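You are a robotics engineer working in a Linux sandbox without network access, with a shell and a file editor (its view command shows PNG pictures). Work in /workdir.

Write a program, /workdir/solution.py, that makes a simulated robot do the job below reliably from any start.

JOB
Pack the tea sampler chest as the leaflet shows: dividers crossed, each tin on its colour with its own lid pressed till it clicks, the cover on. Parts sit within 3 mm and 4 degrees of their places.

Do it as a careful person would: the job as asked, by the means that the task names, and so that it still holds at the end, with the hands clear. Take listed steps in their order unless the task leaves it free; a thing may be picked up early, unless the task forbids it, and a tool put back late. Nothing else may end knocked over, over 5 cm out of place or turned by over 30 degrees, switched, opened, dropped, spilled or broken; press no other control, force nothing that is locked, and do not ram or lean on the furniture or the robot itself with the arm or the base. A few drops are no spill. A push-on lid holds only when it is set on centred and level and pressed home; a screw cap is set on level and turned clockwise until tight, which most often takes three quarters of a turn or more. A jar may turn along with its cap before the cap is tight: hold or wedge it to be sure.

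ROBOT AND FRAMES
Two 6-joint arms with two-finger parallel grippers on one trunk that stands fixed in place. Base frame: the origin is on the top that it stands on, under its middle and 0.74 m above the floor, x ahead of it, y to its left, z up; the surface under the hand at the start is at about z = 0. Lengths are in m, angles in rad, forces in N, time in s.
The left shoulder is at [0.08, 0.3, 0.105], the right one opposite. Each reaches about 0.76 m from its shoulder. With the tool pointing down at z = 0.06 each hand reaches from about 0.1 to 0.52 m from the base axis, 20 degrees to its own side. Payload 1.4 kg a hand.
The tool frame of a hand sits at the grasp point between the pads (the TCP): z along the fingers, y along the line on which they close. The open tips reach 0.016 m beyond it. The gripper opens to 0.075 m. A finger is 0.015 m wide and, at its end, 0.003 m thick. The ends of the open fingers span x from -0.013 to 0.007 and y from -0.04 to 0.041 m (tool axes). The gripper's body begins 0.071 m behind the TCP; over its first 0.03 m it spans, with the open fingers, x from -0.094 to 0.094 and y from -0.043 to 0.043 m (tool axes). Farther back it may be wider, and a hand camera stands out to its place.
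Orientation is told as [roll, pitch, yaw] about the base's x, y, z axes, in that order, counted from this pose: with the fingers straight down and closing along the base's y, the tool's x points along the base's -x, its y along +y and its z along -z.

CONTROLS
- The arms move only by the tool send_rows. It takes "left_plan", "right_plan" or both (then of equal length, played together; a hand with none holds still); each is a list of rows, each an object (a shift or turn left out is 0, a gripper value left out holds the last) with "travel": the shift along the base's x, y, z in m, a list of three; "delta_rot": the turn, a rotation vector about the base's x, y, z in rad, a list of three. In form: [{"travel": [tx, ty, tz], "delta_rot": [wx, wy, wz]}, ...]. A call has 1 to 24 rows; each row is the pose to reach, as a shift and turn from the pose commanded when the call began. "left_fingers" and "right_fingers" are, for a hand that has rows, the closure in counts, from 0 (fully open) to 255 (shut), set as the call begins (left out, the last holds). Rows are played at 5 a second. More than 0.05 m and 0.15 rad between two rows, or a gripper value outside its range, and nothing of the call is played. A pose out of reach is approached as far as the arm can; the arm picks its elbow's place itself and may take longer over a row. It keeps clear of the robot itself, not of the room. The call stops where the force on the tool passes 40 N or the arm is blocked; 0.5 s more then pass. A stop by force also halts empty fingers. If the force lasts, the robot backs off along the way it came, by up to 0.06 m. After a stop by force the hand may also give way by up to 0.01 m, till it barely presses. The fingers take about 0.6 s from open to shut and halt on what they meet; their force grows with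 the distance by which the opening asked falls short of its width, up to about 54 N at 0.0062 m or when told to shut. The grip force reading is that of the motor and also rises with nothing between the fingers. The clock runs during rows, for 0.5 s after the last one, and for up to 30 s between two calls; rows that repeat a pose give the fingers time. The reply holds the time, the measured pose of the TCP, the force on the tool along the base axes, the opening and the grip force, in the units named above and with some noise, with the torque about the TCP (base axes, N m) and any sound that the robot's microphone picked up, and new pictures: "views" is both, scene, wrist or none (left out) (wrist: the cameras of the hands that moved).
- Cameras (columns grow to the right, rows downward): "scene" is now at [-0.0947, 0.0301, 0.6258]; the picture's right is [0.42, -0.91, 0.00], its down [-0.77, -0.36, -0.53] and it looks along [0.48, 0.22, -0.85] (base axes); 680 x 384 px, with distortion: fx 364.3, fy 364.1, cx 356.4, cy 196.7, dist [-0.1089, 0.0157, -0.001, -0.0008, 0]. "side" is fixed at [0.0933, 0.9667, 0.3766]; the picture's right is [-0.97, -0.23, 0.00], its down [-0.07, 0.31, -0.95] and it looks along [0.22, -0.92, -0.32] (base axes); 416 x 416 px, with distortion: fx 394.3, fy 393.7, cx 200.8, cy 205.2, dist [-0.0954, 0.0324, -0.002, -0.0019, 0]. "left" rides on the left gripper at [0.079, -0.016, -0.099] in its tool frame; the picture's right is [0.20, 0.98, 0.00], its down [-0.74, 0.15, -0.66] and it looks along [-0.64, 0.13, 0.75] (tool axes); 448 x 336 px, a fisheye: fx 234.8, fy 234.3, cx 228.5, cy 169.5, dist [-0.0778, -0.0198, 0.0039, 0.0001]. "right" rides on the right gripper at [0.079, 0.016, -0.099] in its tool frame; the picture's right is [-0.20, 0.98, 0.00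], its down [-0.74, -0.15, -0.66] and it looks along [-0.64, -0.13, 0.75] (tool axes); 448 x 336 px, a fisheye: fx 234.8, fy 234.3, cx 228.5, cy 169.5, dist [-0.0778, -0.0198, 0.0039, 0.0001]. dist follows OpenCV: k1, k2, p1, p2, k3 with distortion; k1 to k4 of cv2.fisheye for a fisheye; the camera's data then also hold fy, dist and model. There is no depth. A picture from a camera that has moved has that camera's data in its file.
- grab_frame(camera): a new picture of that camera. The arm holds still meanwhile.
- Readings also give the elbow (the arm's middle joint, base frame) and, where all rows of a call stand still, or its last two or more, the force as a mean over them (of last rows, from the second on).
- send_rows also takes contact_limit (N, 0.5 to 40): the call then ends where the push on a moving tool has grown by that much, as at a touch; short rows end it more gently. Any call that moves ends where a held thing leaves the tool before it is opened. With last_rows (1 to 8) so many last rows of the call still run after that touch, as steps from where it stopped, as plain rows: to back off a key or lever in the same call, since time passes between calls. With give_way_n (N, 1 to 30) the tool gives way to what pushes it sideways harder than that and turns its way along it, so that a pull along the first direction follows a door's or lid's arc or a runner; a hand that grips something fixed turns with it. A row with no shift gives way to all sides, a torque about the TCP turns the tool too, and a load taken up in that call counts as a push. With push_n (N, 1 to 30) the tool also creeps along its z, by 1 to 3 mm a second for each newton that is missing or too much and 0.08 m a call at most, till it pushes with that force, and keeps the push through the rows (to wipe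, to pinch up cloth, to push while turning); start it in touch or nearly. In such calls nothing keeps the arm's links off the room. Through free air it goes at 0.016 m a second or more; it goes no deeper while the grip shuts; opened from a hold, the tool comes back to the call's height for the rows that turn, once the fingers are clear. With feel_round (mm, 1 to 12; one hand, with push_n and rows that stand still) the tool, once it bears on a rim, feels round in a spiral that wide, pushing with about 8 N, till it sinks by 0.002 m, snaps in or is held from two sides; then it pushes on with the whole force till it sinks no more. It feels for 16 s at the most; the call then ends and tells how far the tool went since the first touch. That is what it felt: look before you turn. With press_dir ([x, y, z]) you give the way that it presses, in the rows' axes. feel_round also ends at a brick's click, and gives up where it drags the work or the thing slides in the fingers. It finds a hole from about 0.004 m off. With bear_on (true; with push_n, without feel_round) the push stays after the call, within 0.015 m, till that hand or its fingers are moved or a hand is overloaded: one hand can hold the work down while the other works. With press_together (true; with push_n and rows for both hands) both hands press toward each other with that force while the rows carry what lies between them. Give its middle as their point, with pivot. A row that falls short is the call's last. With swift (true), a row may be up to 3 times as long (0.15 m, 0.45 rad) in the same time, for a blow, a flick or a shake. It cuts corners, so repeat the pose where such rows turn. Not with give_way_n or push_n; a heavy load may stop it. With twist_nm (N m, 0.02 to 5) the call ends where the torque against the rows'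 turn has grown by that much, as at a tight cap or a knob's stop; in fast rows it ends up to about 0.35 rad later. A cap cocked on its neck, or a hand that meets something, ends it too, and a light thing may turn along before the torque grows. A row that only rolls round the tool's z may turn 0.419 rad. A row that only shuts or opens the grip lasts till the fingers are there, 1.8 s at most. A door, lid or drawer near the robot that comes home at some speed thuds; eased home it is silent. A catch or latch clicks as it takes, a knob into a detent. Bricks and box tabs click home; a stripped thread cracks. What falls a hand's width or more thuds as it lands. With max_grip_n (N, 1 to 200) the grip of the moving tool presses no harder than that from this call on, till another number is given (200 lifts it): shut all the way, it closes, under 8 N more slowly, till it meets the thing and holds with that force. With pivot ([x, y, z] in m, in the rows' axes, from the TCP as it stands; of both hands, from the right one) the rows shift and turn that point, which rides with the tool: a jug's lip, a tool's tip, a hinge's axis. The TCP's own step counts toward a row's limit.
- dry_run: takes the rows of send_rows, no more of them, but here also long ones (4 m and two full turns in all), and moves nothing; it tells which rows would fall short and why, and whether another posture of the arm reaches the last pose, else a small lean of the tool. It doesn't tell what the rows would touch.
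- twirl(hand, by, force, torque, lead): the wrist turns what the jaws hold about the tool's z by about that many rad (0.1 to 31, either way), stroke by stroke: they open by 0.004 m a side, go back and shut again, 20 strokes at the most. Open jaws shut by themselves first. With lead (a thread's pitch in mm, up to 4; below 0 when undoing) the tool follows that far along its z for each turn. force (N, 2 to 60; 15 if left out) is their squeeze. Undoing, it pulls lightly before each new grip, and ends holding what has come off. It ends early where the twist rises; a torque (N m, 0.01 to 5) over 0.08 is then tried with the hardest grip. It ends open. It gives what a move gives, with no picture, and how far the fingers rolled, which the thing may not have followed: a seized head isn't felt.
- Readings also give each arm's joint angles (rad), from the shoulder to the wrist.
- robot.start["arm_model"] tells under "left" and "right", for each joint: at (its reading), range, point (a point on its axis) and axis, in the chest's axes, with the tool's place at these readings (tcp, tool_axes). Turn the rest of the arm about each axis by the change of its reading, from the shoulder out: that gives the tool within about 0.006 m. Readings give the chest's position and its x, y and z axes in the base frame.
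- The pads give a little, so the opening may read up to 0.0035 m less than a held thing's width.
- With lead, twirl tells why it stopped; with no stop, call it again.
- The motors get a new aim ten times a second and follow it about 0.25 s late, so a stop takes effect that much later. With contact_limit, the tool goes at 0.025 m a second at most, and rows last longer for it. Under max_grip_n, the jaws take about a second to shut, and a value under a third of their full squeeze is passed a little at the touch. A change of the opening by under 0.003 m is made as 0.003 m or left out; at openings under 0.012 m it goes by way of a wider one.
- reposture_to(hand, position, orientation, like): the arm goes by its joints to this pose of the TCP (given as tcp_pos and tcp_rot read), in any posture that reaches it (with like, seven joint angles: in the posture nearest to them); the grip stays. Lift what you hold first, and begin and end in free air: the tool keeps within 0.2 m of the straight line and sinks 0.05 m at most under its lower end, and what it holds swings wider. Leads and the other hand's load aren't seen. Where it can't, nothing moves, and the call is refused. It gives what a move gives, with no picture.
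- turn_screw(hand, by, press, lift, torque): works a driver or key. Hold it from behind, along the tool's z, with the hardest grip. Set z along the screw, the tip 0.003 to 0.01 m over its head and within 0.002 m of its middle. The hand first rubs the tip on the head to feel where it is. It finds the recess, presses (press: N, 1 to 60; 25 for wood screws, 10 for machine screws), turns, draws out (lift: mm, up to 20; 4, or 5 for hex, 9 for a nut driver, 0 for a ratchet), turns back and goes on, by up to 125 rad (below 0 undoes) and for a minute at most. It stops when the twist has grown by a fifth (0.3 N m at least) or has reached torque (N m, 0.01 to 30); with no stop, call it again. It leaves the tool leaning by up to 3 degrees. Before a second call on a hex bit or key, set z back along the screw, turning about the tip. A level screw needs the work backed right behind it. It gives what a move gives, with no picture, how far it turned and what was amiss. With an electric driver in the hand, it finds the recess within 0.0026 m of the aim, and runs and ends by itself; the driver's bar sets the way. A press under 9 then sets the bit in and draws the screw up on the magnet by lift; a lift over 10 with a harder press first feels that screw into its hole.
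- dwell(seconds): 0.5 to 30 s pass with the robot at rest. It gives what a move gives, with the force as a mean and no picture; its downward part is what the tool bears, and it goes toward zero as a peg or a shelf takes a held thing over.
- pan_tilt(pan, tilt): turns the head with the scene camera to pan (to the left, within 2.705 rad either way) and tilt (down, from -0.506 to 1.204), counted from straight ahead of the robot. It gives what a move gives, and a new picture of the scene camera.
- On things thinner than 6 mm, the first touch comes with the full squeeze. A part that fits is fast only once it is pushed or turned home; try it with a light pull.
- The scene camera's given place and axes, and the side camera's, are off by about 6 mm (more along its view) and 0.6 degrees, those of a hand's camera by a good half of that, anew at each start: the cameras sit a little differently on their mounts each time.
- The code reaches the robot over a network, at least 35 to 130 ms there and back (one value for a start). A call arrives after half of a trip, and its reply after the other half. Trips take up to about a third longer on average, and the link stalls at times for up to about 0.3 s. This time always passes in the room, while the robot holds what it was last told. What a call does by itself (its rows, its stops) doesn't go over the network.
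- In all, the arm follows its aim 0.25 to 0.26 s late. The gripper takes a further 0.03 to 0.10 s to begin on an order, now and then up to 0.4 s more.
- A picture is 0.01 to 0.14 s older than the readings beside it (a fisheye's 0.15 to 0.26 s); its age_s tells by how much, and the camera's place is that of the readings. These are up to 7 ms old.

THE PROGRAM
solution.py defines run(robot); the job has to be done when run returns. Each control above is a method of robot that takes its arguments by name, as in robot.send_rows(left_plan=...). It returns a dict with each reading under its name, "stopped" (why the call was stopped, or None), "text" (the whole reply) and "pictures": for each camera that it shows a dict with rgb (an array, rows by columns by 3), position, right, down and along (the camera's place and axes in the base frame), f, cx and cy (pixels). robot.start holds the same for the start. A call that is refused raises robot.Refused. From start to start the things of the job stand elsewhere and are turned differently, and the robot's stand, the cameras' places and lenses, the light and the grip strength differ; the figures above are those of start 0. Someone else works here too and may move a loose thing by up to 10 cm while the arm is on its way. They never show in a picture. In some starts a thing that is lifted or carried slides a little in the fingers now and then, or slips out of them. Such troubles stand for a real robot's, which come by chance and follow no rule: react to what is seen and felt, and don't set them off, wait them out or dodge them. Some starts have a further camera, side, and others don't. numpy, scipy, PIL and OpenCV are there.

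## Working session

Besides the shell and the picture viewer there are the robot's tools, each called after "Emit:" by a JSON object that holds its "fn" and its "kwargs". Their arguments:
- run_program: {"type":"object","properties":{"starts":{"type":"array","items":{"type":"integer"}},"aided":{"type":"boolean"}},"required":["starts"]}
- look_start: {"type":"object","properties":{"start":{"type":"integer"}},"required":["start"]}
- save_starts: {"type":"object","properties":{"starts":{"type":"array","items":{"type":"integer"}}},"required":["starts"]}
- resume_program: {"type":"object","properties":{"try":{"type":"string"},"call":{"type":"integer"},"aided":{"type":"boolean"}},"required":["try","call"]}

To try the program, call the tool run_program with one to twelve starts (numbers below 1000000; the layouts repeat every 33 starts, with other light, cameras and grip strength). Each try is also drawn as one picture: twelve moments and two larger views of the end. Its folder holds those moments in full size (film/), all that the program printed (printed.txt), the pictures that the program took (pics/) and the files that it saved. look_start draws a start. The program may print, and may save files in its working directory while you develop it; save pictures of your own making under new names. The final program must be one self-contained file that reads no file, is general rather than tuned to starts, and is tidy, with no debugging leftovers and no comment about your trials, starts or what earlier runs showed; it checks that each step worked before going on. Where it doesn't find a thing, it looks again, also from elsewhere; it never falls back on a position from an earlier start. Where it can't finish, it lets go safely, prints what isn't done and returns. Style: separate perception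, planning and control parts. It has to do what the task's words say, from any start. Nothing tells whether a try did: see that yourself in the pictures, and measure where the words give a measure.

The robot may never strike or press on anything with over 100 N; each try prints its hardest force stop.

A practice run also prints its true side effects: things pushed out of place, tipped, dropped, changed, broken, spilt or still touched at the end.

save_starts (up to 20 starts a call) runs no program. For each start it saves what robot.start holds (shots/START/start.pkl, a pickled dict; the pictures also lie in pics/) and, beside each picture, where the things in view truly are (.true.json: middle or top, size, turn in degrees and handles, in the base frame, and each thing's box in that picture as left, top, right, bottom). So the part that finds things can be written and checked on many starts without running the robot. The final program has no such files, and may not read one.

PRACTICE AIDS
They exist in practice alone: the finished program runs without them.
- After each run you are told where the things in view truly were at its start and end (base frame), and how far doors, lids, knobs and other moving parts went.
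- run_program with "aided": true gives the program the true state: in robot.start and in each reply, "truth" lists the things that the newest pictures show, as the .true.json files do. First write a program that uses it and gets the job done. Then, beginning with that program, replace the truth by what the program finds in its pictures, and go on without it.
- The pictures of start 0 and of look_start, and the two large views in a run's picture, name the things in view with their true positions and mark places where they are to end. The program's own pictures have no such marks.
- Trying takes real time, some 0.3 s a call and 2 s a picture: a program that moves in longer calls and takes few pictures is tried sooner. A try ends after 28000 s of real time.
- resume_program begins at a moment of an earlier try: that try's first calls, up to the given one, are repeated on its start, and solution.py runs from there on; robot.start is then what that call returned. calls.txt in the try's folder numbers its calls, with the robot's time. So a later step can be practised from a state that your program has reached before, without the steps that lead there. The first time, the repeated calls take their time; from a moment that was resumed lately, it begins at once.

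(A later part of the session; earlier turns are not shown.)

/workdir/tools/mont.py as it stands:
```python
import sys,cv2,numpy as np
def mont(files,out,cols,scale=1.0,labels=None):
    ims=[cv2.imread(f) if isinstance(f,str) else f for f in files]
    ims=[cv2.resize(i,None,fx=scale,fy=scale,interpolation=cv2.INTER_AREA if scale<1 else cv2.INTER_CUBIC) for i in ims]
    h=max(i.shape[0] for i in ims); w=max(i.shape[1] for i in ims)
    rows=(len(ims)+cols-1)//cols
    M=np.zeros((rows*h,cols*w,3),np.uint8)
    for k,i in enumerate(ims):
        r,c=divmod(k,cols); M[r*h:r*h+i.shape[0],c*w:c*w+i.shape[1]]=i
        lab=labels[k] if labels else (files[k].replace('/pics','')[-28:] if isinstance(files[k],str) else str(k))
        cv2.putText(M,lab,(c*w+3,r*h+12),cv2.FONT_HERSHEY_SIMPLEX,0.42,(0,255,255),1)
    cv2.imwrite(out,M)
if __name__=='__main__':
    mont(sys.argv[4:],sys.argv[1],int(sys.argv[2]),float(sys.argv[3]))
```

Emit:
{"fn": "run_program", "kwargs": {"starts": [16], "aided": true}}

```text
start 16: the program ran to its end; ended at 25 s after 35 calls; force stops 0; side effects: none; picture: runs/004_start16/film.png
truly, at the start (base frame, m): sampler chest middle [0.293, -0.011, 0.021], turned -173.0 degrees; dark divider middle [0.147, 0.216, 0.025], turned -94.0 degrees; pale divider middle [0.198, 0.213, 0.025], turned -94.0 degrees; red tea tin middle [0.344, -0.394, 0.029], turned 76.0 degrees; yellow tea tin middle [0.119, -0.064, 0.029], turned -118.0 degrees; green tea tin middle [0.105, 0.03, 0.029], turned 114.0 degrees; blue tea tin middle [0.549, -0.284, 0.029], turned -130.0 degrees; chest cover middle [0.355, 0.203, 0.035], turned 98.0 degrees; red tin lid middle [0.24, -0.47, 0.008], turned -55.0 degrees; yellow tin lid middle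 [0.345, -0.261, 0.008], turned -156.0 degrees; green tin lid middle [0.218, -0.238, 0.008], turned -42.0 degrees; blue tin lid middle [0.319, -0.151, 0.008], turned 126.0 degrees; divider block middle [0.172, 0.214, 0.01], turned -94.0 degrees; leaflet middle [0.579, -0.008, 0.133], turned -96.0 degrees
truly, at the end (base frame, m): sampler chest middle [0.293, -0.011, 0.021], turned -173.0 degrees; dark divider middle [0.142, 0.217, 0.025], turned -94.0 degrees; pale divider middle [0.193, 0.214, 0.025], turned -94.0 degrees; red tea tin middle [0.344, -0.394, 0.029], turned 76.0 degrees; yellow tea tin middle [0.119, -0.064, 0.029], turned -118.0 degrees; green tea tin middle [0.105, 0.03, 0.029], turned 114.0 degrees; blue tea tin middle [0.549, -0.284, 0.029], turned -130.0 degrees; chest cover middle [0.375, 0.18, 0.035], turned 100.0 degrees; red tin lid middle [0.24, -0.47, 0.008], turned -55.0 degrees; yellow tin lid middle [0.345, -0.261, 0.008], turned -156.0 degrees; green tin lid middle [0.218, -0.238, 0.008], turned -42.0 degrees; blue tin lid middle [0.319, -0.151, 0.008], turned 126.0 degrees; divider block middle [0.168, 0.215, 0.01], turned -94.0 degrees; leaflet middle [0.579, -0.008, 0.133], turned -96.0 degrees
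-0.01  0.12] err [-57.  241.9 -40.7] rot err [-0.5 -0.2 -0.2] F [1.0, -0.6, 1.1] w 0.075 q [0.255, -0.01, 0.0, 2.018, 1.129, 1.562, 0.251] stop None
left cmd [ 0.29 -0.01  0.07] err [-59.1 243.5 -43.8] rot err [-0.2  1.  -0.2] F [1.5, 0.1, -0.4] w 0.075 q [0.293, -0.082, 0.0, 2.311, 0.929, 1.562, 0.29] stop None
left cmd [ 0.29 -0.01  0.07] err [-62.6 247.3 -42.6] rot err [1.7 1.5 1.4] F [-1.0, 1.0, 2.8] w 0.075 q [0.452, -0.084, 0.0, 2.313, 0.949, 1.587, -0.325] stop None
left cmd [ 0.29 -0.01  0.14] err [-62.1 244.4 -49.2] rot err [ 0.   1.6 -0.8] F [-0.7, 0.6, -0.3] w 0.075 q [0.297, -0.157, 0.0, 2.11, 1.215, 1.564, 0.283] stop None
left cmd [0.36 0.2  0.12] err [-63.3 243.1 -41. ] rot err [-0.3  1.4  0. ] F [-1.3, -1.0, 0.0] w 0.075 q [-0.468, 0.201, 0.0, 1.792, 1.173, 1.578, -0.468] stop None
left cmd [0.2  0.2  0.12] err [-57.6 247.  -41.7] rot err [0. 1. 0.] F [1.6, 0.1, 0.6] w 0.075 q [-0.85, -0.278, 0.0, 2.251, 1.178, 1.583, -0.85] stop None
left cmd [0.19 0.21 0.07] err [-58.5 244.5 -39.4] rot err [ 0.1  0.9 -0. ] F [0.9, 0.3, 0.6] w 0.075 q [-0.918, -0.23, 0.0, 2.414, 0.967, 1.585, -0.918] stop None
left cmd [0.25 0.21 0.07] err [-64.  239.8 -42.8] rot err [-0.5  1.5 -0.1] F [-0.4, -0.3, 0.3] w 0.075 q [-0.716, -0.068, 0.0, 2.297, 0.939, 1.581, -0.717] stop None
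right cmd [ 0.345 -0.39   0.09 ] err [ 0.7  2.6 -0.9] rot err [ 0.2  0.6 -0.1] F [1.2, -0.7, 0.6] w 0.075 q [-0.26, 0.279, 0.0, 1.649, 1.223, 1.571, -0.257] stop None
right cmd [ 0.345 -0.26   0.09 ] err [-1.5 -0.1 -0.9] rot err [ 0.1  0.6 -0. ] F [0.4, 0.3, 0.2] w 0.075 q [0.119, 0.237, 0.0, 1.703, 1.211, 1.567, 0.119] stop None
right cmd [ 0.345 -0.26   0.04 ] err [0.8 0.5 5.1] rot err [ 0.3 -0.5  0. ] F [-0.8, -0.6, 0.4] w 0.075 q [0.12, 0.264, 0.0, 1.847, 1.023, 1.567, 0.12] stop None
t: 25.4
left_tcp_pos: [0.1864, 0.4498, 0.0273]
left_tcp_rot: [-0.009, 0.024, -0.003]
left_ft_force: [-1.1, -0.5, -0.8]
left_torque: [0.01, 0.02, 0.0]
left_width: 0.075
left_grasp_force: 0.0
left_joint angles: [-0.714, -0.068, 0.0, 2.297, 0.937, 1.58, -0.717]
left_elbow: [0.0621, 0.301, 0.3681]
right_tcp_pos: [0.3458, -0.2595, 0.0451]
right_tcp_rot: [0.005, -0.009, 0.0]
right_ft_force: [0.4, 0.7, 0.7]
right_torque: [0.03, 0.02, 0.02]
right_width: 0.075
right_grasp_force: 0.1
right_joint angles: [0.12, 0.264, 0.0, 1.847, 1.023, 1.567, 0.12]
right_elbow: [0.148, -0.289, 0.36]
chest position: [0.0001, -0.0, 0.1049]
chest axes: [[1.0, 0.0, 0.0], [0.0, 1.0, 0.0], [0.0, 0.0, 1.0]]
head pan, tilt: [0.0, 0.698]
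```

```bash
cd /workdir; cat runs/004_start16/printed.txt | head -90; cat runs/004_start16/calls.txt | head -40; ls runs/004_start16 runs/004_start16/pics
```

```text
['Refused', 'start']
left cmd [0.36 0.2  0.25] err [  4.6  13.4 -23.4] rot err [-0.2  3.   0.1] F [2.5, -0.1, -0.1] w 0.075 q [0.274, 0.199, 0.0, 1.176, 1.527, 1.634, 0.267] stop None
t: 1.4
left_tcp_pos: [0.3646, 0.2134, 0.2266]
left_tcp_rot: [-0.003, -0.248, 0.002]
left_ft_force: [2.5, -0.1, -0.1]
left_torque: [-0.02, 0.0, -0.02]
left_width: 0.075
left_grasp_force: 0.1
left_joint angles: [0.274, 0.199, 0.0, 1.176, 1.527, 1.634, 0.267]
left_elbow: [0.1291, 0.2811, 0.3639]
left hand out of reach, approached as far as the arm can: row 4 (row 4: joint 4 at its end (1 is at the shoulder); short by 0.022 m and 0.035 rad)
right_tcp_pos: [0.3965, -0.2951, 0.125]
right_tcp_rot: [0.007, 0.016, 0.002]
right_ft_force: [0.1, -0.8, 0.0]
right_torque: [-0.01, 0.01, -0.02]
right_width: 0.075
right_grasp_force: 0.1
right_joint angles: [0.01, 0.443, 0.0, 1.285, 1.429, 1.564, 0.009]
right_elbow: [0.1931, -0.2992, 0.3439]
left joints allow a turn about the tool's z of: [2.443, -1.745]
chest position: [0.0001, -0.0, 0.1049]
chest axes: [[1.0, 0.0, 0.0], [0.0, 1.0, 0.0], [0.0, 0.0, 1.0]]
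head pan, tilt: [-0.056, 1.0]
left cmd [0.42 0.15 0.27] err [  0.1  16.4 -17. ] rot err [-0.2  2.4  0.6] F [-1.4, 1.0, -1.5] w 0.075 q [0.377, 0.328, 0.0, 0.923, 1.445, 1.691, 0.264] stop None
taken dict_keys(['stopped', 'text', 'taken', 'truth', 'pictures'])
left cmd [0.5 0.1 0.3] err [-57.2  53.  -39.5] rot err [-0.6  1.1  0.1] F [-2.7, 1.7, -2.9] w 0.075 q [0.387, 0.471, 0.0, 0.682, 1.52, 1.693, 0.264] stop None
left cmd [ 0.5  -0.02  0.3 ] err [-60.5 154.  -41.2] rot err [-0.7  1.1 -0.5] F [-0.2, -0.3, 1.1] w 0.075 q [0.436, 0.494, 0.0, 0.654, 1.529, 1.709, 0.298] stop None
left cmd [ 0.5  -0.12  0.3 ] err [-60.  243.5 -43.6] rot err [-0.7  1.  -0.3] F [-1.5, 2.1, -2.8] w 0.075 q [0.461, 0.52, 0.0, 0.623, 1.538, 1.721, 0.323] stop None
left cmd [ 0.47 -0.12  0.2 ] err [-58.3 243.4 -45.4] rot err [-0.3  1.9 -0.4] F [1.5, 0.1, 0.6] w 0.075 q [0.496, 0.22, 0.0, 1.484, 1.0, 1.737, 0.354] stop None
left cmd [ 0.47 -0.02  0.2 ] err [-59.3 242.6 -47.5] rot err [-0.1  1.7  0.1] F [1.6, -0.8, 0.3] w 0.075 q [0.229, 0.07, 0.0, 1.669, 0.937, 1.625, 0.119] stop None
left cmd [0.47 0.09 0.2 ] err [-58.8 241.7 -46.9] rot err [-0.2  1.4  0.2] F [-1.0, -0.8, -0.3] w 0.075 q [-0.115, 0.044, 0.0, 1.695, 0.937, 1.47, -0.187] stop None
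left cmd [ 0.33 -0.01  0.12] err [-57.  241.9 -40.7] rot err [-0.5 -0.2 -0.2] F [1.0, -0.6, 1.1] w 0.075 q [0.255, -0.01, 0.0, 2.018, 1.129, 1.562, 0.251] stop None
left cmd [ 0.29 -0.01  0.07] err [-59.1 243.5 -43.8] rot err [-0.2  1.  -0.2] F [1.5, 0.1, -0.4] w 0.075 q [0.293, -0.082, 0.0, 2.311, 0.929, 1.562, 0.29] stop None
left cmd [ 0.29 -0.01  0.07] err [-62.6 247.3 -42.6] rot err [1.7 1.5 1.4] F [-1.0, 1.0, 2.8] w 0.075 q [0.452, -0.084, 0.0, 2.313, 0.949, 1.587, -0.325] stop None
left cmd [ 0.29 -0.01  0.14] err [-62.1 244.4 -49.2] rot err [ 0.   1.6 -0.8] F [-0.7, 0.6, -0.3] w 0.075 q [0.297, -0.157, 0.0, 2.11, 1.215, 1.564, 0.283] stop None
left cmd [0.36 0.2  0.12] err [-63.3 243.1 -41. ] rot err [-0.3  1.4  0. ] F [-1.3, -1.0, 0.0] w 0.075 q [-0.468, 0.201, 0.0, 1.792, 1.173, 1.578, -0.468] stop None
left cmd [0.2  0.2  0.12] err [-57.6 247.  -41.7] rot err [0. 1. 0.] F [1.6, 0.1, 0.6] w 0.075 q [-0.85, -0.278, 0.0, 2.251, 1.178, 1.583, -0.85] stop None
left cmd [0.19 0.21 0.07] err [-58.5 244.5 -39.4] rot err [ 0.1  0.9 -0. ] F [0.9, 0.3, 0.6] w 0.075 q [-0.918, -0.23, 0.0, 2.414, 0.967, 1.585, -0.918] stop None
left cmd [0.25 0.21 0.07] err [-64.  239.8 -42.8] rot err [-0.5  1.5 -0.1] F [-0.4, -0.3, 0.3] w 0.075 q [-0.716, -0.068, 0.0, 2.297, 0.939, 1.581, -0.717] stop None
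right cmd [ 0.345 -0.39   0.09 ] err [ 0.7  2.6 -0.9] rot err [ 0.2  0.6 -0.1] F [1.2, -0.7, 0.6] w 0.075 q [-0.26, 0.279, 0.0, 1.649, 1.223, 1.571, -0.257] stop None
right cmd [ 0.345 -0.26   0.09 ] err [-1.5 -0.1 -0.9] rot err [ 0.1  0.6 -0. ] F [0.4, 0.3, 0.2] w 0.075 q [0.119, 0.237, 0.0, 1.703, 1.211, 1.567, 0.119] stop None
right cmd [ 0.345 -0.26   0.04 ] err [0.8 0.5 5.1] rot err [ 0.3 -0.5  0. ] F [-0.8, -0.6, 0.4] w 0.075 q [0.12, 0.264, 0.0, 1.847, 1.023, 1.567, 0.12] stop None
t: 25.4
left_tcp_pos: [0.1864, 0.4498, 0.0273]
left_tcp_rot: [-0.009, 0.024, -0.003]
left_ft_force: [-1.1, -0.5, -0.8]
left_torque: [0.01, 0.02, 0.0]
left_width: 0.075
left_grasp_force: 0.0
left_joint angles: [-0.714, -0.068, 0.0, 2.297, 0.937, 1.58, -0.717]
left_elbow: [0.0621, 0.301, 0.3681]
right_tcp_pos: [0.3458, -0.2595, 0.0451]
right_tcp_rot: [0.005, -0.009, 0.0]
right_ft_force: [0.4, 0.7, 0.7]
right_torque: [0.03, 0.02, 0.02]
right_width: 0.075
right_grasp_force: 0.1
right_joint angles: [0.12, 0.264, 0.0, 1.847, 1.023, 1.567, 0.12]
right_elbow: [0.148, -0.289, 0.36]
chest position: [0.0001, -0.0, 0.1049]
chest axes: [[1.0, 0.0, 0.0], [0.0, 1.0, 0.0], [0.0, 0.0, 1.0]]
head pan, tilt: [0.0, 0.698]
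1 1.4 s send_rows
2 2.5 s send_rows
3 2.6 s grab_frame
4 3.4 s send_rows
5 3.5 s grab_frame
6 4.2 s send_rows
7 4.3 s grab_frame
8 5.1 s send_rows
9 5.2 s grab_frame
10 6.3 s send_rows
11 6.4 s grab_frame
12 7.6 s send_rows
13 7.7 s grab_frame
14 8.8 s send_rows
15 8.9 s grab_frame
16 10.5 s send_rows
17 10.5 s grab_frame
18 11.5 s send_rows
19 11.6 s grab_frame
20 13.4 s send_rows
21 13.4 s grab_frame
22 15.2 s send_rows
23 17.0 s send_rows
24 17.1 s grab_frame
25 18.4 s send_rows
26 19.4 s send_rows
27 19.5 s grab_frame
28 20.4 s send_rows
29 20.5 s grab_frame
30 21.7 s send_rows
31 21.8 s grab_frame
32 23.1 s send_rows
33 24.1 s send_rows
34 24.2 s grab_frame
35 25.4 s pan_tilt
runs/004_start16:
calls.txt
film
film.png
log.pkl
pics
printed.txt
solution.py

runs/004_start16/pics:
000_left.json
000_left.png
000_right.json
000_right.png
000_scene.json
000_scene.png
000_side.json
000_side.png
003_left.json
003_left.png
005_left.json
005_left.png
007_left.json
007_left.png
010_left.json
010_left.png
012_left.json
012_left.png
014_left.json
014_left.png
016_left.json
016_left.png
019_left.json
019_left.png
021_left.json
021_left.png
023_left.json
023_left.png
027_left.json
027_left.png
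030_left.json
030_left.png
032_left.json
032_left.png
034_right.json
034_right.png
038_right.json
038_right.png
039_scene.json
039_scene.png
```

View /workdir/runs/004_start16/film.png

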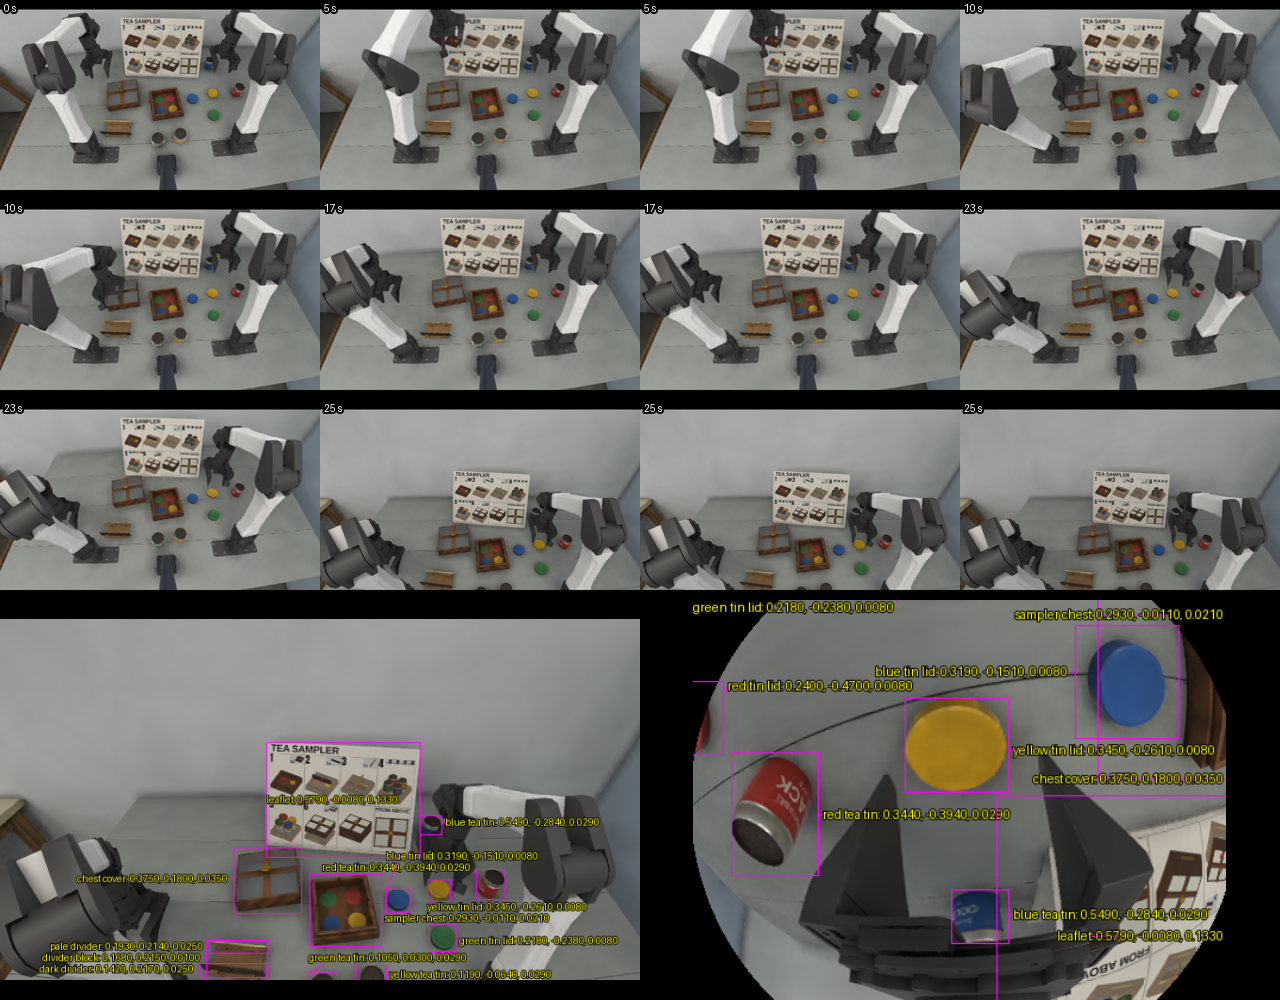

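```bash
cd /workdir; python3 - <<'E'
import cv2,sys
sys.path.insert(0,'tools')
from mont import mont
fs=[f'runs/004_start16/pics/{n}_left.png' for n in ['003','005','010','012','014','019']]
mont([cv2.rotate(cv2.imread(f),cv2.ROTATE_180) for f in fs],'tmp/m.png',3,1.4)
E
```

```text
(no output)
```

View /workdir/tmp/m.png

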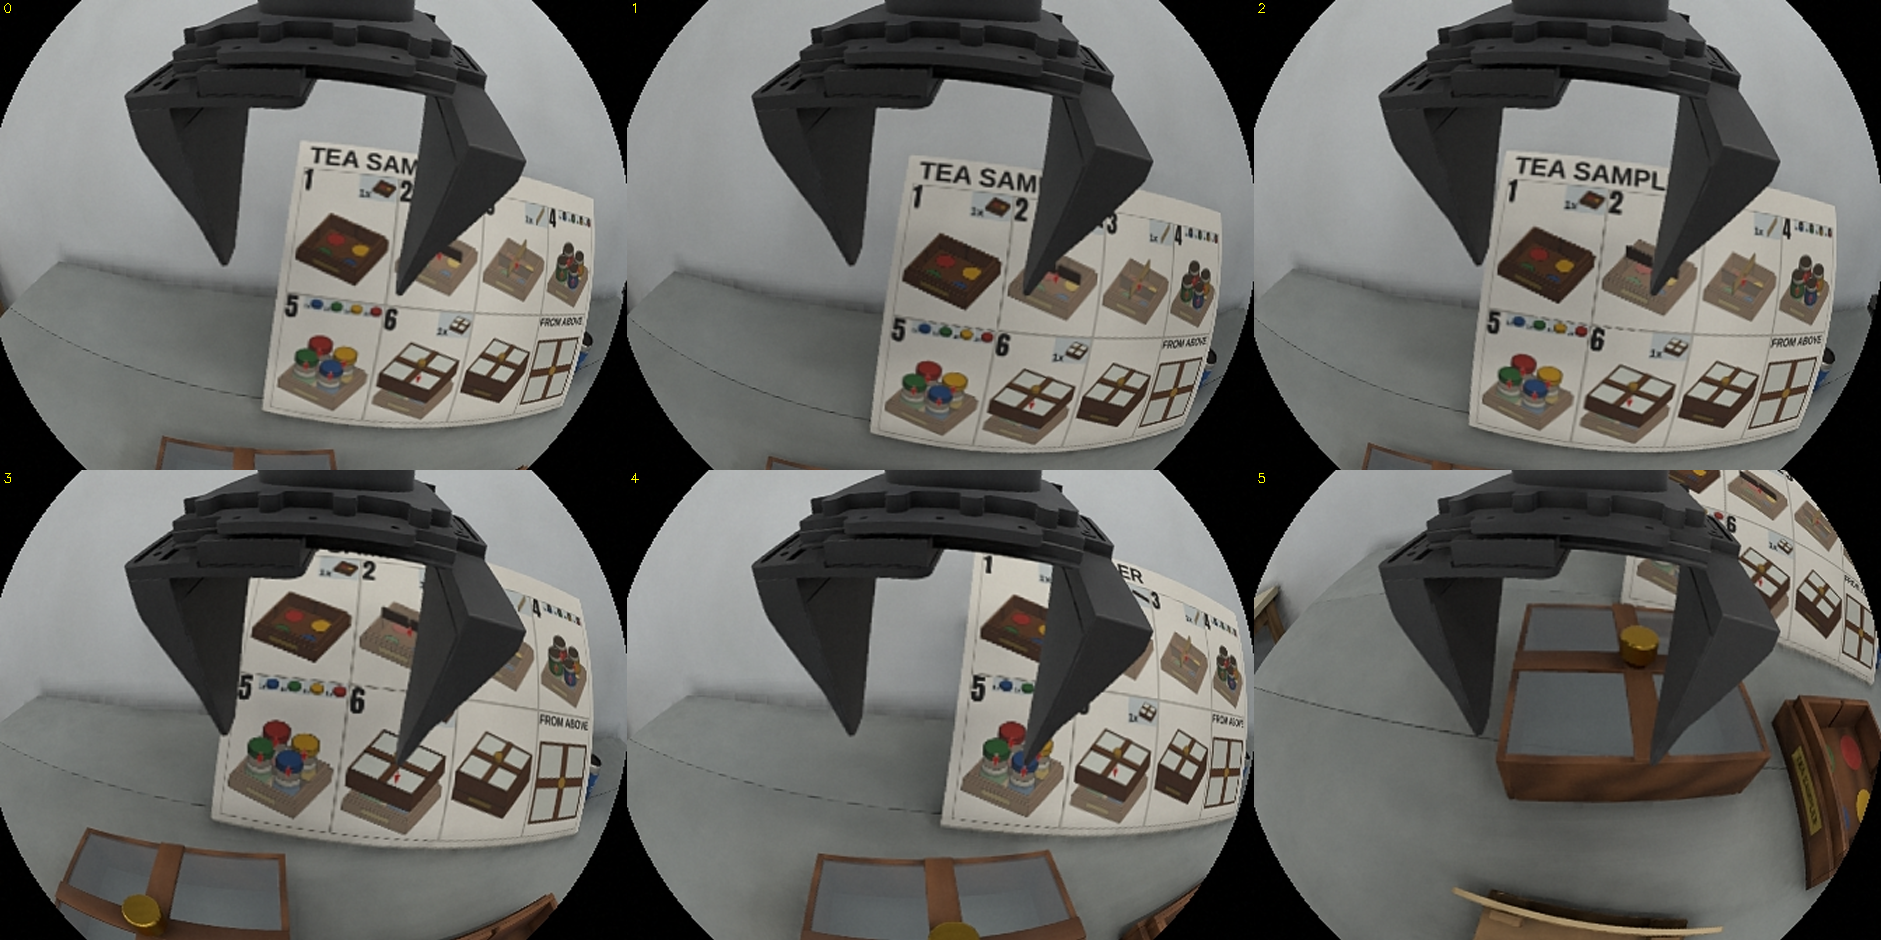

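```bash
cd /workdir; cat > tmp/k.py <<'E'
import pickle,numpy as np
from scipy.spatial.transform import Rotation as Rot
np.set_printoptions(precision=5,suppress=True,linewidth=150)
def fk(m,q):
    R=np.eye(3);t=np.zeros(3)
    pts=[];axs=[]
    for i in range(7):
        a=np.array(m['axis'][i],float);p=np.array(m['point'][i])
        pts.append(R@p+t);axs.append(R@a)
        if np.linalg.norm(a)<.5: continue
        Ri=Rot.from_rotvec(a/np.linalg.norm(a)*(q[i]-m['at'][i])).as_matrix()
        t=t+R@(p-Ri@p);R=R@Ri
    return R@np.array(m['tcp'])+t,R@np.array(m['tool_axes']).T,np.array(pts),np.array(axs)
for s in [0,5,20]:
  d=pickle.load(open(f'shots/{s}/start.pkl','rb'))
  for h in ['left','right']:
    p,R,pts,axs=fk(d['arm_model'][h],[0,0,0,np.pi/2,np.pi/2,np.pi/2,0])
    print(s,h,p,'\n',R,'\n',np.c_[pts,axs],d['arm_model'][h]['range'],d['chest position'])
L=pickle.load(open('runs/004_start16/log.pkl','rb'))
d=pickle.load(open(f'shots/16/start.pkl','rb'))
for tag,r in L:
    if 'left_tcp_pos' in r:
        p,R,_,_=fk(d['arm_model']['left'],r['left_joint angles'])
        Q=Rot.from_euler('xyz',r['left_tcp_rot']).as_matrix()@np.diag([-1,1,-1])
        print((p+[0,0,.105]-r['left_tcp_pos'])*1000,Rot.from_matrix(R@Q.T).as_rotvec()*1000, [k for k in r if k not in d])
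    elif 'pictures' in r and 'left' in r['pictures']:
        c=r['pictures']['left']
        print('   cam',Q.T@(c['position']-np.array(last['left_tcp_pos'])),Q.T@c['right'],Q.T@c['along'],c['age_s'])
    if 'left_tcp_pos' in r: last=r
E
python3 tmp/k.py; grep -v '^left_\|^right_' runs/004_start16/printed.txt >/dev/null; python3 - <<'E'
import pickle
L=pickle.load(open('/workdir/runs/004_start16/log.pkl','rb'))
print(L[2][1]['truth'])
for t,r in L:
    for l in r['text'].split('\n'):
        if 'reach' in l: print(l)
E
```

```text
0 left [0.28099 0.29997 0.08374] 
 [[-1.00004 -0.00007 -0.00007]
 [-0.00002  1.00002 -0.00002]
 [ 0.00006 -0.00002 -0.99996]] 
 [[ 0.06     0.3     -0.0409   0.       0.      -1.     ]
 [ 0.08     0.29998  0.      -0.       1.00004  0.     ]
 [ 0.08     0.29998  0.       0.       0.       0.     ]
 [ 0.07995  0.29996  0.26398 -0.       1.00004 -0.     ]
 [ 0.32497  0.3      0.32402 -0.       1.00004 -0.     ]
 [ 0.36449  0.30005  0.25005  0.99997 -0.      -0.00002]
 [ 0.32498  0.30002  0.21472  0.00007  0.00002  0.99996]] [[-2.58309, 3.01942], [-1.53589, 2.05949], [0.0, 0.0], [0.03491, 3.05433], [-1.53589, 1.53589], [0.03491, 3.10669], [-2.05949, 2.05949]] [-0.0, -0.0002, 0.1049]
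0 right [ 0.28103 -0.3      0.08371] 
 [[-1.00005 -0.00007 -0.00008]
 [-0.00001  1.00002 -0.00002]
 [-0.00001  0.00006 -0.99997]] 
 [[ 0.06    -0.3     -0.0409   0.       0.       1.     ]
 [ 0.08    -0.29997  0.      -0.00005  1.00004  0.     ]
 [ 0.08    -0.29997  0.       0.       0.       0.     ]
 [ 0.08003 -0.29995  0.26403 -0.00005  1.00004 -0.     ]
 [ 0.32498 -0.3      0.32406 -0.00005  1.00004  0.     ]
 [ 0.3645  -0.30003  0.25004 -0.99999 -0.00005  0.00003]
 [ 0.32495 -0.30001  0.21475 -0.00008 -0.00002 -0.99997]] [[-2.58309, 3.01942], [-1.53589, 2.05949], [0.0, 0.0], [0.03491, 3.05433], [-1.53589, 1.53589], [0.03491, 3.10669], [-2.05949, 2.05949]] [-0.0, -0.0002, 0.1049]
5 left [0.28097 0.30002 0.08371] 
 [[-1.00005 -0.00003 -0.00007]
 [-0.00006  1.00001 -0.00011]
 [ 0.00017 -0.00008 -1.00004]] 
 [[ 0.06     0.3     -0.0409   0.       0.      -1.     ]
 [ 0.08     0.29996  0.      -0.00003  1.00003  0.     ]
 [ 0.08     0.29996  0.       0.       0.       0.     ]
 [ 0.07998  0.29994  0.26406 -0.00003  1.00003 -0.     ]
 [ 0.32504  0.29996  0.32403 -0.00003  1.00003 -0.     ]
 [ 0.36447  0.30007  0.24997  0.99997  0.00003 -0.00009]
 [ 0.32503  0.3      0.2147   0.00007  0.00011  1.00004]] [[-2.58309, 3.01942], [-1.53589, 2.05949], [0.0, 0.0], [0.03491, 3.05433], [-1.53589, 1.53589], [0.03491, 3.10669], [-2.05949, 2.05949]] [0.0001, 0.0, 0.105]
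5 right [ 0.28099 -0.29998  0.08374] 
 [[-1.00002 -0.00005  0.00005]
 [-0.0001   1.00003  0.00002]
 [-0.00006  0.00002 -1.00005]] 
 [[ 0.06    -0.3     -0.0409   0.       0.       1.     ]
 [ 0.08    -0.29995  0.      -0.00002  1.00003  0.     ]
 [ 0.08    -0.29995  0.       0.       0.       0.     ]
 [ 0.07996 -0.29999  0.26404 -0.00002  1.00003  0.     ]
 [ 0.32492 -0.29992  0.32406 -0.00002  1.00003  0.     ]
 [ 0.36442 -0.29993  0.24999 -0.99995 -0.00002  0.     ]
 [ 0.32498 -0.29999  0.21475  0.00005  0.00002 -1.00005]] [[-2.58309, 3.01942], [-1.53589, 2.05949], [0.0, 0.0], [0.03491, 3.05433], [-1.53589, 1.53589], [0.03491, 3.10669], [-2.05949, 2.05949]] [0.0001, 0.0, 0.105]
20 left [0.28102 0.29997 0.08376] 
 [[-0.99996  0.00007 -0.00007]
 [ 0.00009  1.00003  0.00004]
 [ 0.00006  0.00002 -0.99998]] 
 [[ 0.06     0.3     -0.0409   0.       0.      -1.     ]
 [ 0.08     0.29997  0.       0.00002  1.00004  0.     ]
 [ 0.08     0.29997  0.       0.       0.       0.     ]
 [ 0.07999  0.3      0.26406  0.00002  1.00004 -0.     ]
 [ 0.32499  0.29991  0.32404  0.00002  1.00004 -0.     ]
 [ 0.36447  0.29993  0.25005  0.99999 -0.00002 -0.00003]
 [ 0.32494  0.29996  0.21473  0.00007 -0.00004  0.99998]] [[-2.58309, 3.01942], [-1.53589, 2.05949], [0.0, 0.0], [0.03491, 3.05433], [-1.53589, 1.53589], [0.03491, 3.10669], [-2.05949, 2.05949]] [0.0001, -0.0001, 0.1049]
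20 right [ 0.28098 -0.30002  0.08376] 
 [[-0.99998  0.00001 -0.00001]
 [-0.00001  1.00002 -0.00001]
 [ 0.00003 -0.00004 -1.     ]] 
 [[ 0.06    -0.3     -0.0409   0.       0.       1.     ]
 [ 0.08002 -0.30002  0.      -0.00003  1.00003  0.     ]
 [ 0.08002 -0.30002  0.       0.       0.       0.     ]
 [ 0.07998 -0.3      0.26408 -0.00003  1.00003 -0.     ]
 [ 0.32495 -0.29996  0.32403 -0.00003  1.00003  0.     ]
 [ 0.36447 -0.30003  0.25005 -0.99999 -0.00005  0.00007]
 [ 0.32496 -0.30002  0.21472 -0.00001 -0.00001 -1.     ]] [[-2.58309, 3.01942], [-1.53589, 2.05949], [0.0, 0.0], [0.03491, 3.05433], [-1.53589, 1.53589], [0.03491, 3.10669], [-2.05949, 2.05949]] [0.0001, -0.0001, 0.1049]
[ 0.07972 -0.17505 -0.13699] [-0.46283  0.34027 -1.13421] ['left hand out of reach, approached as far as the arm can', "left joints allow a turn about the tool's z of", 'truth']
[0.21194 0.11115 0.65436] [-0.08844 -2.43964  1.34443] ["left joints allow a turn about the tool's z of", 'truth']
   cam [ 0.07946 -0.01638 -0.10035] [0.20291 0.97919 0.00076] [-0.6436   0.13279  0.75382] 0.214
[0.3689  0.407   0.32656] [-1.36565 -0.84586  1.0325 ] ['left hand out of reach, approached as far as the arm can', "left joints allow a turn about the tool's z of", 'truth']
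   cam [ 0.07948 -0.01582 -0.10041] [0.20361 0.97913 0.00072] [-0.64285  0.13307  0.75436] 0.202
[0.2307  0.22446 0.07794] [ 0.39916 -0.13179 -0.27008] ['left hand out of reach, approached as far as the arm can', "left joints allow a turn about the tool's z of", 'truth']
   cam [ 0.07947 -0.01587 -0.10004] [ 0.20417  0.97901 -0.00011] [-0.64221  0.13399  0.75468] 0.212
[ 0.0151   0.09959 -0.01435] [ 0.30138  0.36596 -0.77559] ['left hand out of reach, approached as far as the arm can', "left joints allow a turn about the tool's z of", 'truth']
   cam [ 0.07939 -0.01589 -0.09977] [0.20372 0.97912 0.00069] [-0.64366  0.13336  0.75354] 0.2
[-0.11393  0.51344 -0.33967] [1.93835 1.6262  0.53546] ["left joints allow a turn about the tool's z of", 'truth']
   cam [ 0.0795  -0.01591 -0.09988] [ 0.20428  0.97893 -0.00102] [-0.64186  0.13474  0.75486] 0.222
[-0.25398 -0.40633 -0.32279] [-0.55685  1.54604 -0.17418] ["left joints allow a turn about the tool's z of", 'truth']
   cam [ 0.07961 -0.01583 -0.10014] [ 0.20411  0.97899 -0.     ] [-0.6425   0.13396  0.7545 ] 0.211
[-0.06701  0.18941 -0.27007] [ 0.56167  0.36188 -0.38388] ["left joints allow a turn about the tool's z of", 'truth']
   cam [ 0.07956 -0.01592 -0.10021] [ 0.20479  0.9788  -0.00007] [-0.64334  0.13462  0.75367] 0.224
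[-0.09662 -0.2177  -0.03068] [-0.60785  1.68912 -1.07546] ["left joints allow a turn about the tool's z of", 'truth']
   cam [ 0.07976 -0.01614 -0.09968] [0.20348 0.97904 0.00057] [-0.6415   0.13294  0.75561] 0.205
[0.08939 0.2327  0.10668] [-0.69118  0.18897  0.98606] ["left joints allow a turn about the tool's z of", 'truth']
   cam [ 0.07964 -0.01591 -0.09954] [0.20447 0.9788  0.00174] [-0.64218  0.13288  0.75507] 0.203
[ 0.02038  0.0124  -0.05124] [ 0.32341 -0.78843 -2.3177 ] ["left joints allow a turn about the tool's z of", 'truth']
   cam [ 0.0796  -0.01659 -0.09955] [0.20326 0.97917 0.00106] [-0.64359  0.13265  0.75387] 0.218
[0.18288 0.11389 0.28692] [ 0.88302 -0.80834  0.0118 ] ["left joints allow a turn about the tool's z of", 'truth']
[-0.13453  0.04183 -0.05327] [ 0.47568  0.03095 -0.2223 ] ["left joints allow a turn about the tool's z of", 'truth']
   cam [ 0.07931 -0.0155  -0.09937] [ 0.20324  0.97911 -0.00001] [-0.64395  0.13377  0.75328] 0.222
[0.26876 0.26165 0.32886] [ 1.03828 -1.5981  -0.13184] ["left joints allow a turn about the tool's z of", 'truth']
[-0.47645 -0.18388  0.05424] [-0.79609  1.02645 -0.10909] ["left joints allow a turn about the tool's z of", 'truth']
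   cam [ 0.0799  -0.0158  -0.09957] [0.20305 0.9791  0.00031] [-0.64324  0.13319  0.75397] 0.21
[-0.40337  0.03703 -0.19207] [-0.60935  0.62576  0.68738] ["left joints allow a turn about the tool's z of", 'truth']
   cam [ 0.07999 -0.01605 -0.09951] [0.20337 0.97915 0.00128] [-0.64301  0.13254  0.75438] 0.222
[-0.29584 -0.34046 -0.22254] [-1.35753  1.97192 -0.28799] ["right joints allow a turn about the tool's z of", 'truth']
[-0.03445 -0.12733 -0.40106] [-0.04762  0.46059 -0.28773] ["right joints allow a turn about the tool's z of", 'truth']
[-0.13445 -0.12733 -0.40106] [-0.04762  0.46059 -0.28773] ["right joints allow a turn about the tool's z of", 'truth']
[-0.03445 -0.02733 -0.40106] [-0.04762  0.46059 -0.28773] ['truth']
[{'name': 'sampler chest', 'centre': [0.293, -0.011, 0.021], 'size': [0.156, 0.148, 0.042], 'yaw': -173.0, 'tilt': 0, 'foot_top_z': [0.0, 0.042]}, {'name': 'dark divider', 'centre': [0.147, 0.216, 0.025], 'size': [0.134, 0.003, 0.033], 'yaw': -94.0, 'tilt': 0, 'foot_top_z': [0.008, 0.041]}, {'name': 'pale divider', 'centre': [0.198, 0.213, 0.025], 'size': [0.126, 0.003, 0.033], 'yaw': -94.0, 'tilt': 0, 'foot_top_z': [0.008, 0.041]}, {'name': 'red tea tin', 'centre': [0.344, -0.394, 0.029], 'size': [0.054, 0.054, 0.058], 'yaw': 76.0, 'tilt': 0, 'foot_top_z': [0.0, 0.058]}, {'name': 'yellow tea tin', 'centre': [0.119, -0.064, 0.029], 'size': [0.054, 0.054, 0.058], 'yaw': -118.0, 'tilt': 0, 'foot_top_z': [0.0, 0.058]}, {'name': 'green tea tin', 'centre': [0.105, 0.03, 0.029], 'size': [0.054, 0.054, 0.058], 'yaw': 114.0, 'tilt': 0, 'foot_top_z': [0.0, 0.058]}, {'name': 'blue tea tin', 'centre': [0.549, -0.284, 0.029], 'size': [0.054, 0.054, 0.058], 'yaw': -130.0, 'tilt': 0, 'foot_top_z': [0.0, 0.058]}, {'name': 'chest cover', 'centre': [0.355, 0.203, 0.035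], 'size': [0.155, 0.147, 0.069], 'yaw': 98.0, 'tilt': 0, 'foot_top_z': [0.0, 0.069]}, {'name': 'red tin lid', 'centre': [0.24, -0.47, 0.008], 'size': [0.055, 0.055, 0.015], 'yaw': -55.0, 'tilt': 0, 'foot_top_z': [0.0, 0.015]}, {'name': 'yellow tin lid', 'centre': [0.345, -0.261, 0.008], 'size': [0.055, 0.055, 0.015], 'yaw': -156.0, 'tilt': 0, 'foot_top_z': [0.0, 0.015]}, {'name': 'green tin lid', 'centre': [0.218, -0.238, 0.008], 'size': [0.055, 0.055, 0.015], 'yaw': -42.0, 'tilt': 0, 'foot_top_z': [0.0, 0.015]}, {'name': 'blue tin lid', 'centre': [0.319, -0.151, 0.008], 'size': [0.055, 0.055, 0.015], 'yaw': 126.0, 'tilt': 0, 'foot_top_z': [0.0, 0.015]}, {'name': 'leaflet', 'centre': [0.579, -0.008, 0.133], 'size': [0.42, 0.193, 0.265], 'yaw': -96.0, 'tilt': 0, 'foot_top_z': [0.0, 0.265]}, {'name': 'divider block', 'centre': [0.172, 0.214, 0.01], 'size': [0.11, 0.072, 0.02], 'yaw': -94.0, 'tilt': 0, 'foot_top_z': [0.0, 0.02]}]
left hand out of reach, approached as far as the arm can: row 4 (row 4: joint 4 at its end (1 is at the shoulder); short by 0.022 m and 0.035 rad)
left hand out of reach, approached as far as the arm can: row 1 (row 1: joint 4 at its end (1 is at the shoulder); short by 0.012 m and 0.0 rad)
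left hand out of reach, approached as far as the arm can: row 1 (row 1: joint 4 at its end (1 is at the shoulder); short by 0.021 m and 0.0 rad)
left hand out of reach, approached as far as the arm can: row 1 (row 1: joint 4 at its end (1 is at the shoulder); short by 0.023 m and 0.0 rad)
```

```bash
cd /workdir; cat > tools/exlib.py <<'E'
import numpy as np, cv2, pickle
from scipy.spatial.transform import Rotation as Rot
np.set_printoptions(precision=4,suppress=True,linewidth=170)
R0=np.diag([-1.,1.,-1.])
def rpy2R(r): return Rot.from_euler('xyz',r).as_matrix()@R0
def R2rpy(R): return Rot.from_matrix(R@R0.T).as_euler('xyz')
def Rx(a): c,s=np.cos(a),np.sin(a); return np.array([[1,0,0],[0,c,-s],[0,s,c]])
def Ry(a): c,s=np.cos(a),np.sin(a); return np.array([[c,0,s],[0,1,0],[-s,0,c]])
def Rz(a): c,s=np.cos(a),np.sin(a); return np.array([[c,-s,0],[s,c,0],[0,0,1]])
SG={'left':1,'right':-1}
LF=np.hypot(.245,.06); AF=np.arctan2(.06,.245)
def fk(h,q):
    az,a,b,c,ro,ps=q
    A=Rz(az); el=np.array([.02,0,.105])+Ry(a)@[0,0,.264]
    w=el+Ry(a+b)@[.245,0,.06]; Rw=Ry(a+b+c); w5=w+Rw@[0,0,-.074]
    R=A@Rw@Rx(ro)@Rz(ps)@R0
    return np.array([.06,.3*SG[h],0])+A@w5+R@[.044,0,.1663],R
def ik(h,p,R):
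    w5=p-R@[.044,0,.1663]-[.06,.3*SG[h],0]
    az=np.arctan2(w5[1],w5[0]); A=Rz(az)
    th,ro,ps=Rot.from_matrix(A.T@R@R0).as_euler('YXZ')
    w=A.T@w5+Ry(th)@[0,0,.074]-[.02,0,.105]
    d=np.hypot(w[0],w[2])
    if d>.264+LF-1e-4: return None
    a=np.pi/2-np.arctan2(w[2],w[0])-np.arccos((d*d+.264**2-LF**2)/(2*d*.264))
    f=w-Ry(a)@[0,0,.264]; ab=AF-np.arctan2(f[2],f[0])
    return np.array([az,a,ab-a,th-ab,ro,ps])
def margin(h,q):
    if q is None: return -1
    lo=np.array([-2.5,-1.536,0.035-np.pi/2,-1.536-np.pi/2,-1.536,-2.059]);hi=np.array([2.5,2.059,3.054-np.pi/2,1.536-np.pi/2,1.536,2.059])
    return min((q-lo).min(),(hi-q).min())
def qread(h,r):
    j=r[h+'_joint angles'];s=SG[h]
    return np.array([-s*j[0],j[1],j[3]-np.pi/2,j[4]-np.pi/2,s*(j[5]-np.pi/2),s*j[6]])
def tiltR(h,p,tilt,yaw=0):
    az=np.arctan2(p[1]-.3*SG[h],p[0]-.06)
    return Rz(az)@Ry(-np.radians(tilt))@Rz(np.radians(yaw))@R0
class X:
    def __init__(s,robot):
        s.r=robot; s.last=robot.start; s.log=[('start',robot.start,None)]
        s.cmd={h:(np.array(s.last[h+'_tcp_pos']),rpy2R(s.last[h+'_tcp_rot'])) for h in('left','right')}
    def pose(s,h): return np.array(s.last[h+'_tcp_pos']),rpy2R(s.last[h+'_tcp_rot'])
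    def note(s,r,tag=''):
        if 'left_tcp_pos' in r: s.last=r
        s.log.append((tag,r,dict(s.cmd))); return r
    def rep(s,h,r):
        q,Q=s.pose(h);p,R=s.cmd[h]
        qc=ik(h,p,R);qm=ik(h,q,Q)
        ex=[l for l in r['text'].split('\n') if not l.startswith(('left_','right_','chest ','head pan','t:','truth')) and 'joints allow' not in l]
        print(h[0],'t%.1f'%r['t'],p.round(4),'err',((q-p)*1000).round(1),'dq',((qm-qc)*1000).round(0),'F',r[h+'_ft_force'],'w',r[h+'_width'],r[h+'_grasp_force'],r['stopped'] or '',ex or '')
    def move(s,h,p,tilt=None,yaw=0,R=None,step=0.04,hold=0,joint=False,**kw):
        p0,Ra=s.cmd[h]; p=np.array(p,float)
        if R is None: R=Ra if tilt is None else tiltR(h,p,tilt,yaw)
        if margin(h,ik(h,p,R))<0.01: print('UNREACHABLE',p,ik(h,p,R)); return None
        rv=Rot.from_matrix(R@Ra.T).as_rotvec()
        n=max(1,int(np.ceil(max(np.linalg.norm(p-p0)/step,np.linalg.norm(rv)/0.13))))
        P=[(p0+(p-p0)*k/n,Rot.from_rotvec(rv*k/n).as_matrix()@Ra) for k in range(1,n+1)]
        if min(margin(h,ik(h,*a)) for a in P)<0.005:
            qa,qb=ik(h,p0,Ra),ik(h,p,R); n=int(n*1.4)+1
            P=[fk(h,qa+(qb-qa)*k/n) for k in range(1,n+1)]
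        P+=[P[-1]]*hold
        while P:
            C,P=P[:24],P[24:]; p0,Ra=s.cmd[h]
            rows=[{'travel':list(map(float,a-p0)),'delta_rot':list(map(float,Rot.from_matrix(b@Ra.T).as_rotvec()))} for a,b in C]
            r=s.r.send_rows(**{h+'_plan':rows},**kw); s.cmd[h]=C[-1]; s.note(r,'move')
        s.rep(h,r)
        return r
    def grab(s,c): return s.note(s.r.grab_frame(camera=c),'grab')
    def save(s): pickle.dump(s.log,open('log.pkl','wb'))
E
cat > tmp/k.py <<'E'
import sys; sys.path.insert(0,'tools')
from exlib import *
L=pickle.load(open('runs/004_start16/log.pkl','rb'))
for tag,r in L[:12]:
    if 'left_tcp_pos' in r:
      for h in ['left','right']:
        p,R=np.array(r[h+'_tcp_pos']),rpy2R(r[h+'_tcp_rot'])
        print(ik(h,p,R)-qread(h,r), fk(h,ik(h,p,R))[0]-p)
for z in [.02,.04,.06,.08,.1,.12,.14,.16,.18,.2,.25]:
    o=[]
    for t in [-10,0,5,10,15,20,30,45,60]:
        rs=[r for r in np.arange(.02,.8,.002) if margin('left',ik('left',np.array([.06+r,.3,z]),Ry(-np.radians(t))@R0))>.02]
        o.append('%d: %.3f-%.3f'%(t,rs[0],rs[-1]) if rs else '%d:      --    '%t)
    print(z,*o)
E
python3 tmp/k.py
cat tools/exlib.py > solution.py; cat >> solution.py <<'E'
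def run(robot):
    x=X(robot);L='left';R='right'
    x.move(L,[0.33,0.2,0.14],10); x.grab(L)
    x.move(L,[0.31,0.0,0.13],10); x.grab(L)
    x.move(L,[0.30,-0.02,0.08],0); x.grab(L)
    x.move(L,[0.30,-0.02,0.065],10,-37); x.grab(L)
    x.move(L,[0.30,-0.02,0.065],10,53); x.grab(L)
    x.move(L,[0.26,0.03,0.07],20,0); x.grab(L)
    x.move(L,[0.29,0.05,0.07],20,-40); x.grab(L)
    x.move(L,[0.29,0.05,0.14],10); 
    x.move(L,[0.36,0.2,0.12],10,20); x.grab(L)
    x.move(L,[0.33,0.2,0.09],15,20); x.grab(L)
    x.move(L,[0.22,0.2,0.12],0,30); x.grab(L)
    x.move(L,[0.19,0.21,0.07],0,30); x.grab(L)
    x.move(L,[0.17,0.21,0.07],0,-55); x.grab(L)
    x.move(L,[0.17,0.21,0.07],0,0); x.grab(L)
    x.move(L,[0.17,0.21,0.14],0,0);
    x.move(L,[0.25,0.45,0.14],0,0);
    x.move(R,[0.345,-0.39,0.09],0); x.grab(R)
    x.move(R,[0.33,-0.39,0.08],25); x.grab(R)
    x.move(R,[0.345,-0.26,0.09],0);
    x.move(R,[0.345,-0.26,0.04],0); x.grab(R)
    x.move(R,[0.345,-0.26,0.14],10); 
    x.move(R,[0.2,-0.02,0.14],0); x.grab(R)
    x.move(R,[0.19,0.08,0.10],25,15); x.grab(R)
    x.move(R,[0.19,0.13,0.085],30,15); x.grab(R)
    x.save()
E
```

```text
[ 0.0001 -0.0001 -0.0007  0.0006  0.0008  0.0008] [0. 0. 0.]
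[-0.     -0.0007  0.0005  0.0008  0.0003  0.001 ] [-0.  0.  0.]
[-0.0001  0.0007  0.0011  0.0004 -0.0012 -0.0009] [ 0. -0.  0.]
[-0.     -0.0007  0.0005  0.0008  0.0003  0.001 ] [-0.  0.  0.]
[-0.0018  0.0002  0.0007  0.0004  0.0012  0.0002] [ 0.  0. -0.]
[ 0.001  -0.0007  0.0005  0.0008  0.0003  0.001 ] [-0.  0.  0.]
[-0.0007 -0.0005  0.0009 -0.0004  0.0001  0.001 ] [-0.  0.  0.]
[-0.     -0.0007  0.0005  0.0008  0.0003  0.001 ] [-0.  0.  0.]
[-0.0003  0.0003 -0.0007  0.      0.0005  0.001 ] [ 0. -0.  0.]
[ 0.001  -0.0007  0.0005  0.0008  0.0003  0.001 ] [-0.  0.  0.]
[-0.0007 -0.0005 -0.0004 -0.0014 -0.0007  0.0005] [-0. -0.  0.]
[-0.     -0.0007  0.0005  0.0008  0.0003  0.001 ] [-0.  0.  0.]
[ 0.0008 -0.0004 -0.0006 -0.0004  0.0005 -0.0011] [0. 0. 0.]
[-0.     -0.0007  0.0005  0.0008  0.0003  0.001 ] [-0.  0.  0.]
0.02 -10: 0.020-0.410 0: 0.020-0.464 5: 0.020-0.488 10: 0.020-0.508 15: 0.020-0.530 20: 0.020-0.552 30: 0.056-0.596 45: 0.128-0.660 60: 0.260-0.716
0.04 -10: 0.020-0.396 0: 0.020-0.454 5: 0.020-0.478 10: 0.020-0.502 15: 0.020-0.522 20: 0.020-0.546 30: 0.046-0.590 45: 0.118-0.656 60: 0.184-0.712
0.06 -10: 0.020-0.378 0: 0.020-0.440 5: 0.020-0.468 10: 0.020-0.494 15: 0.020-0.516 20: 0.024-0.538 30: 0.046-0.582 45: 0.104-0.650 60: 0.176-0.708
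0.08 -10: 0.020-0.358 0: 0.022-0.426 5: 0.024-0.456 10: 0.026-0.482 15: 0.028-0.506 20: 0.030-0.528 30: 0.046-0.574 45: 0.090-0.642 60: 0.166-0.704
0.1 -10: 0.044-0.330 0: 0.040-0.408 5: 0.040-0.440 10: 0.038-0.470 15: 0.038-0.496 20: 0.038-0.518 30: 0.046-0.566 45: 0.088-0.636 60: 0.154-0.698
0.12 -10: 0.082-0.294 0: 0.064-0.384 5: 0.058-0.422 10: 0.054-0.456 15: 0.050-0.484 20: 0.048-0.508 30: 0.046-0.556 45: 0.088-0.626 60: 0.140-0.692
0.14 -10: 0.150-0.224 0: 0.094-0.354 5: 0.082-0.398 10: 0.072-0.436 15: 0.066-0.468 20: 0.060-0.496 30: 0.050-0.544 45: 0.088-0.616 60: 0.124-0.684
0.16 -10:      --     0: 0.136-0.312 5: 0.112-0.368 10: 0.096-0.412 15: 0.084-0.450 20: 0.074-0.482 30: 0.060-0.532 45: 0.088-0.606 60: 0.124-0.676
0.18 -10:      --     0:      --     5: 0.158-0.322 10: 0.126-0.382 15: 0.108-0.426 20: 0.092-0.462 30: 0.072-0.518 45: 0.088-0.594 60: 0.124-0.666
0.2 -10:      --     0:      --     5:      --     10: 0.172-0.336 15: 0.138-0.396 20: 0.116-0.440 30: 0.086-0.502 45: 0.088-0.580 60: 0.124-0.654
0.25 -10:      --     0:      --     5:      --     10:      --     15:      --     20: 0.220-0.336 30: 0.136-0.452 45: 0.088-0.540 60: 0.124-0.622
```

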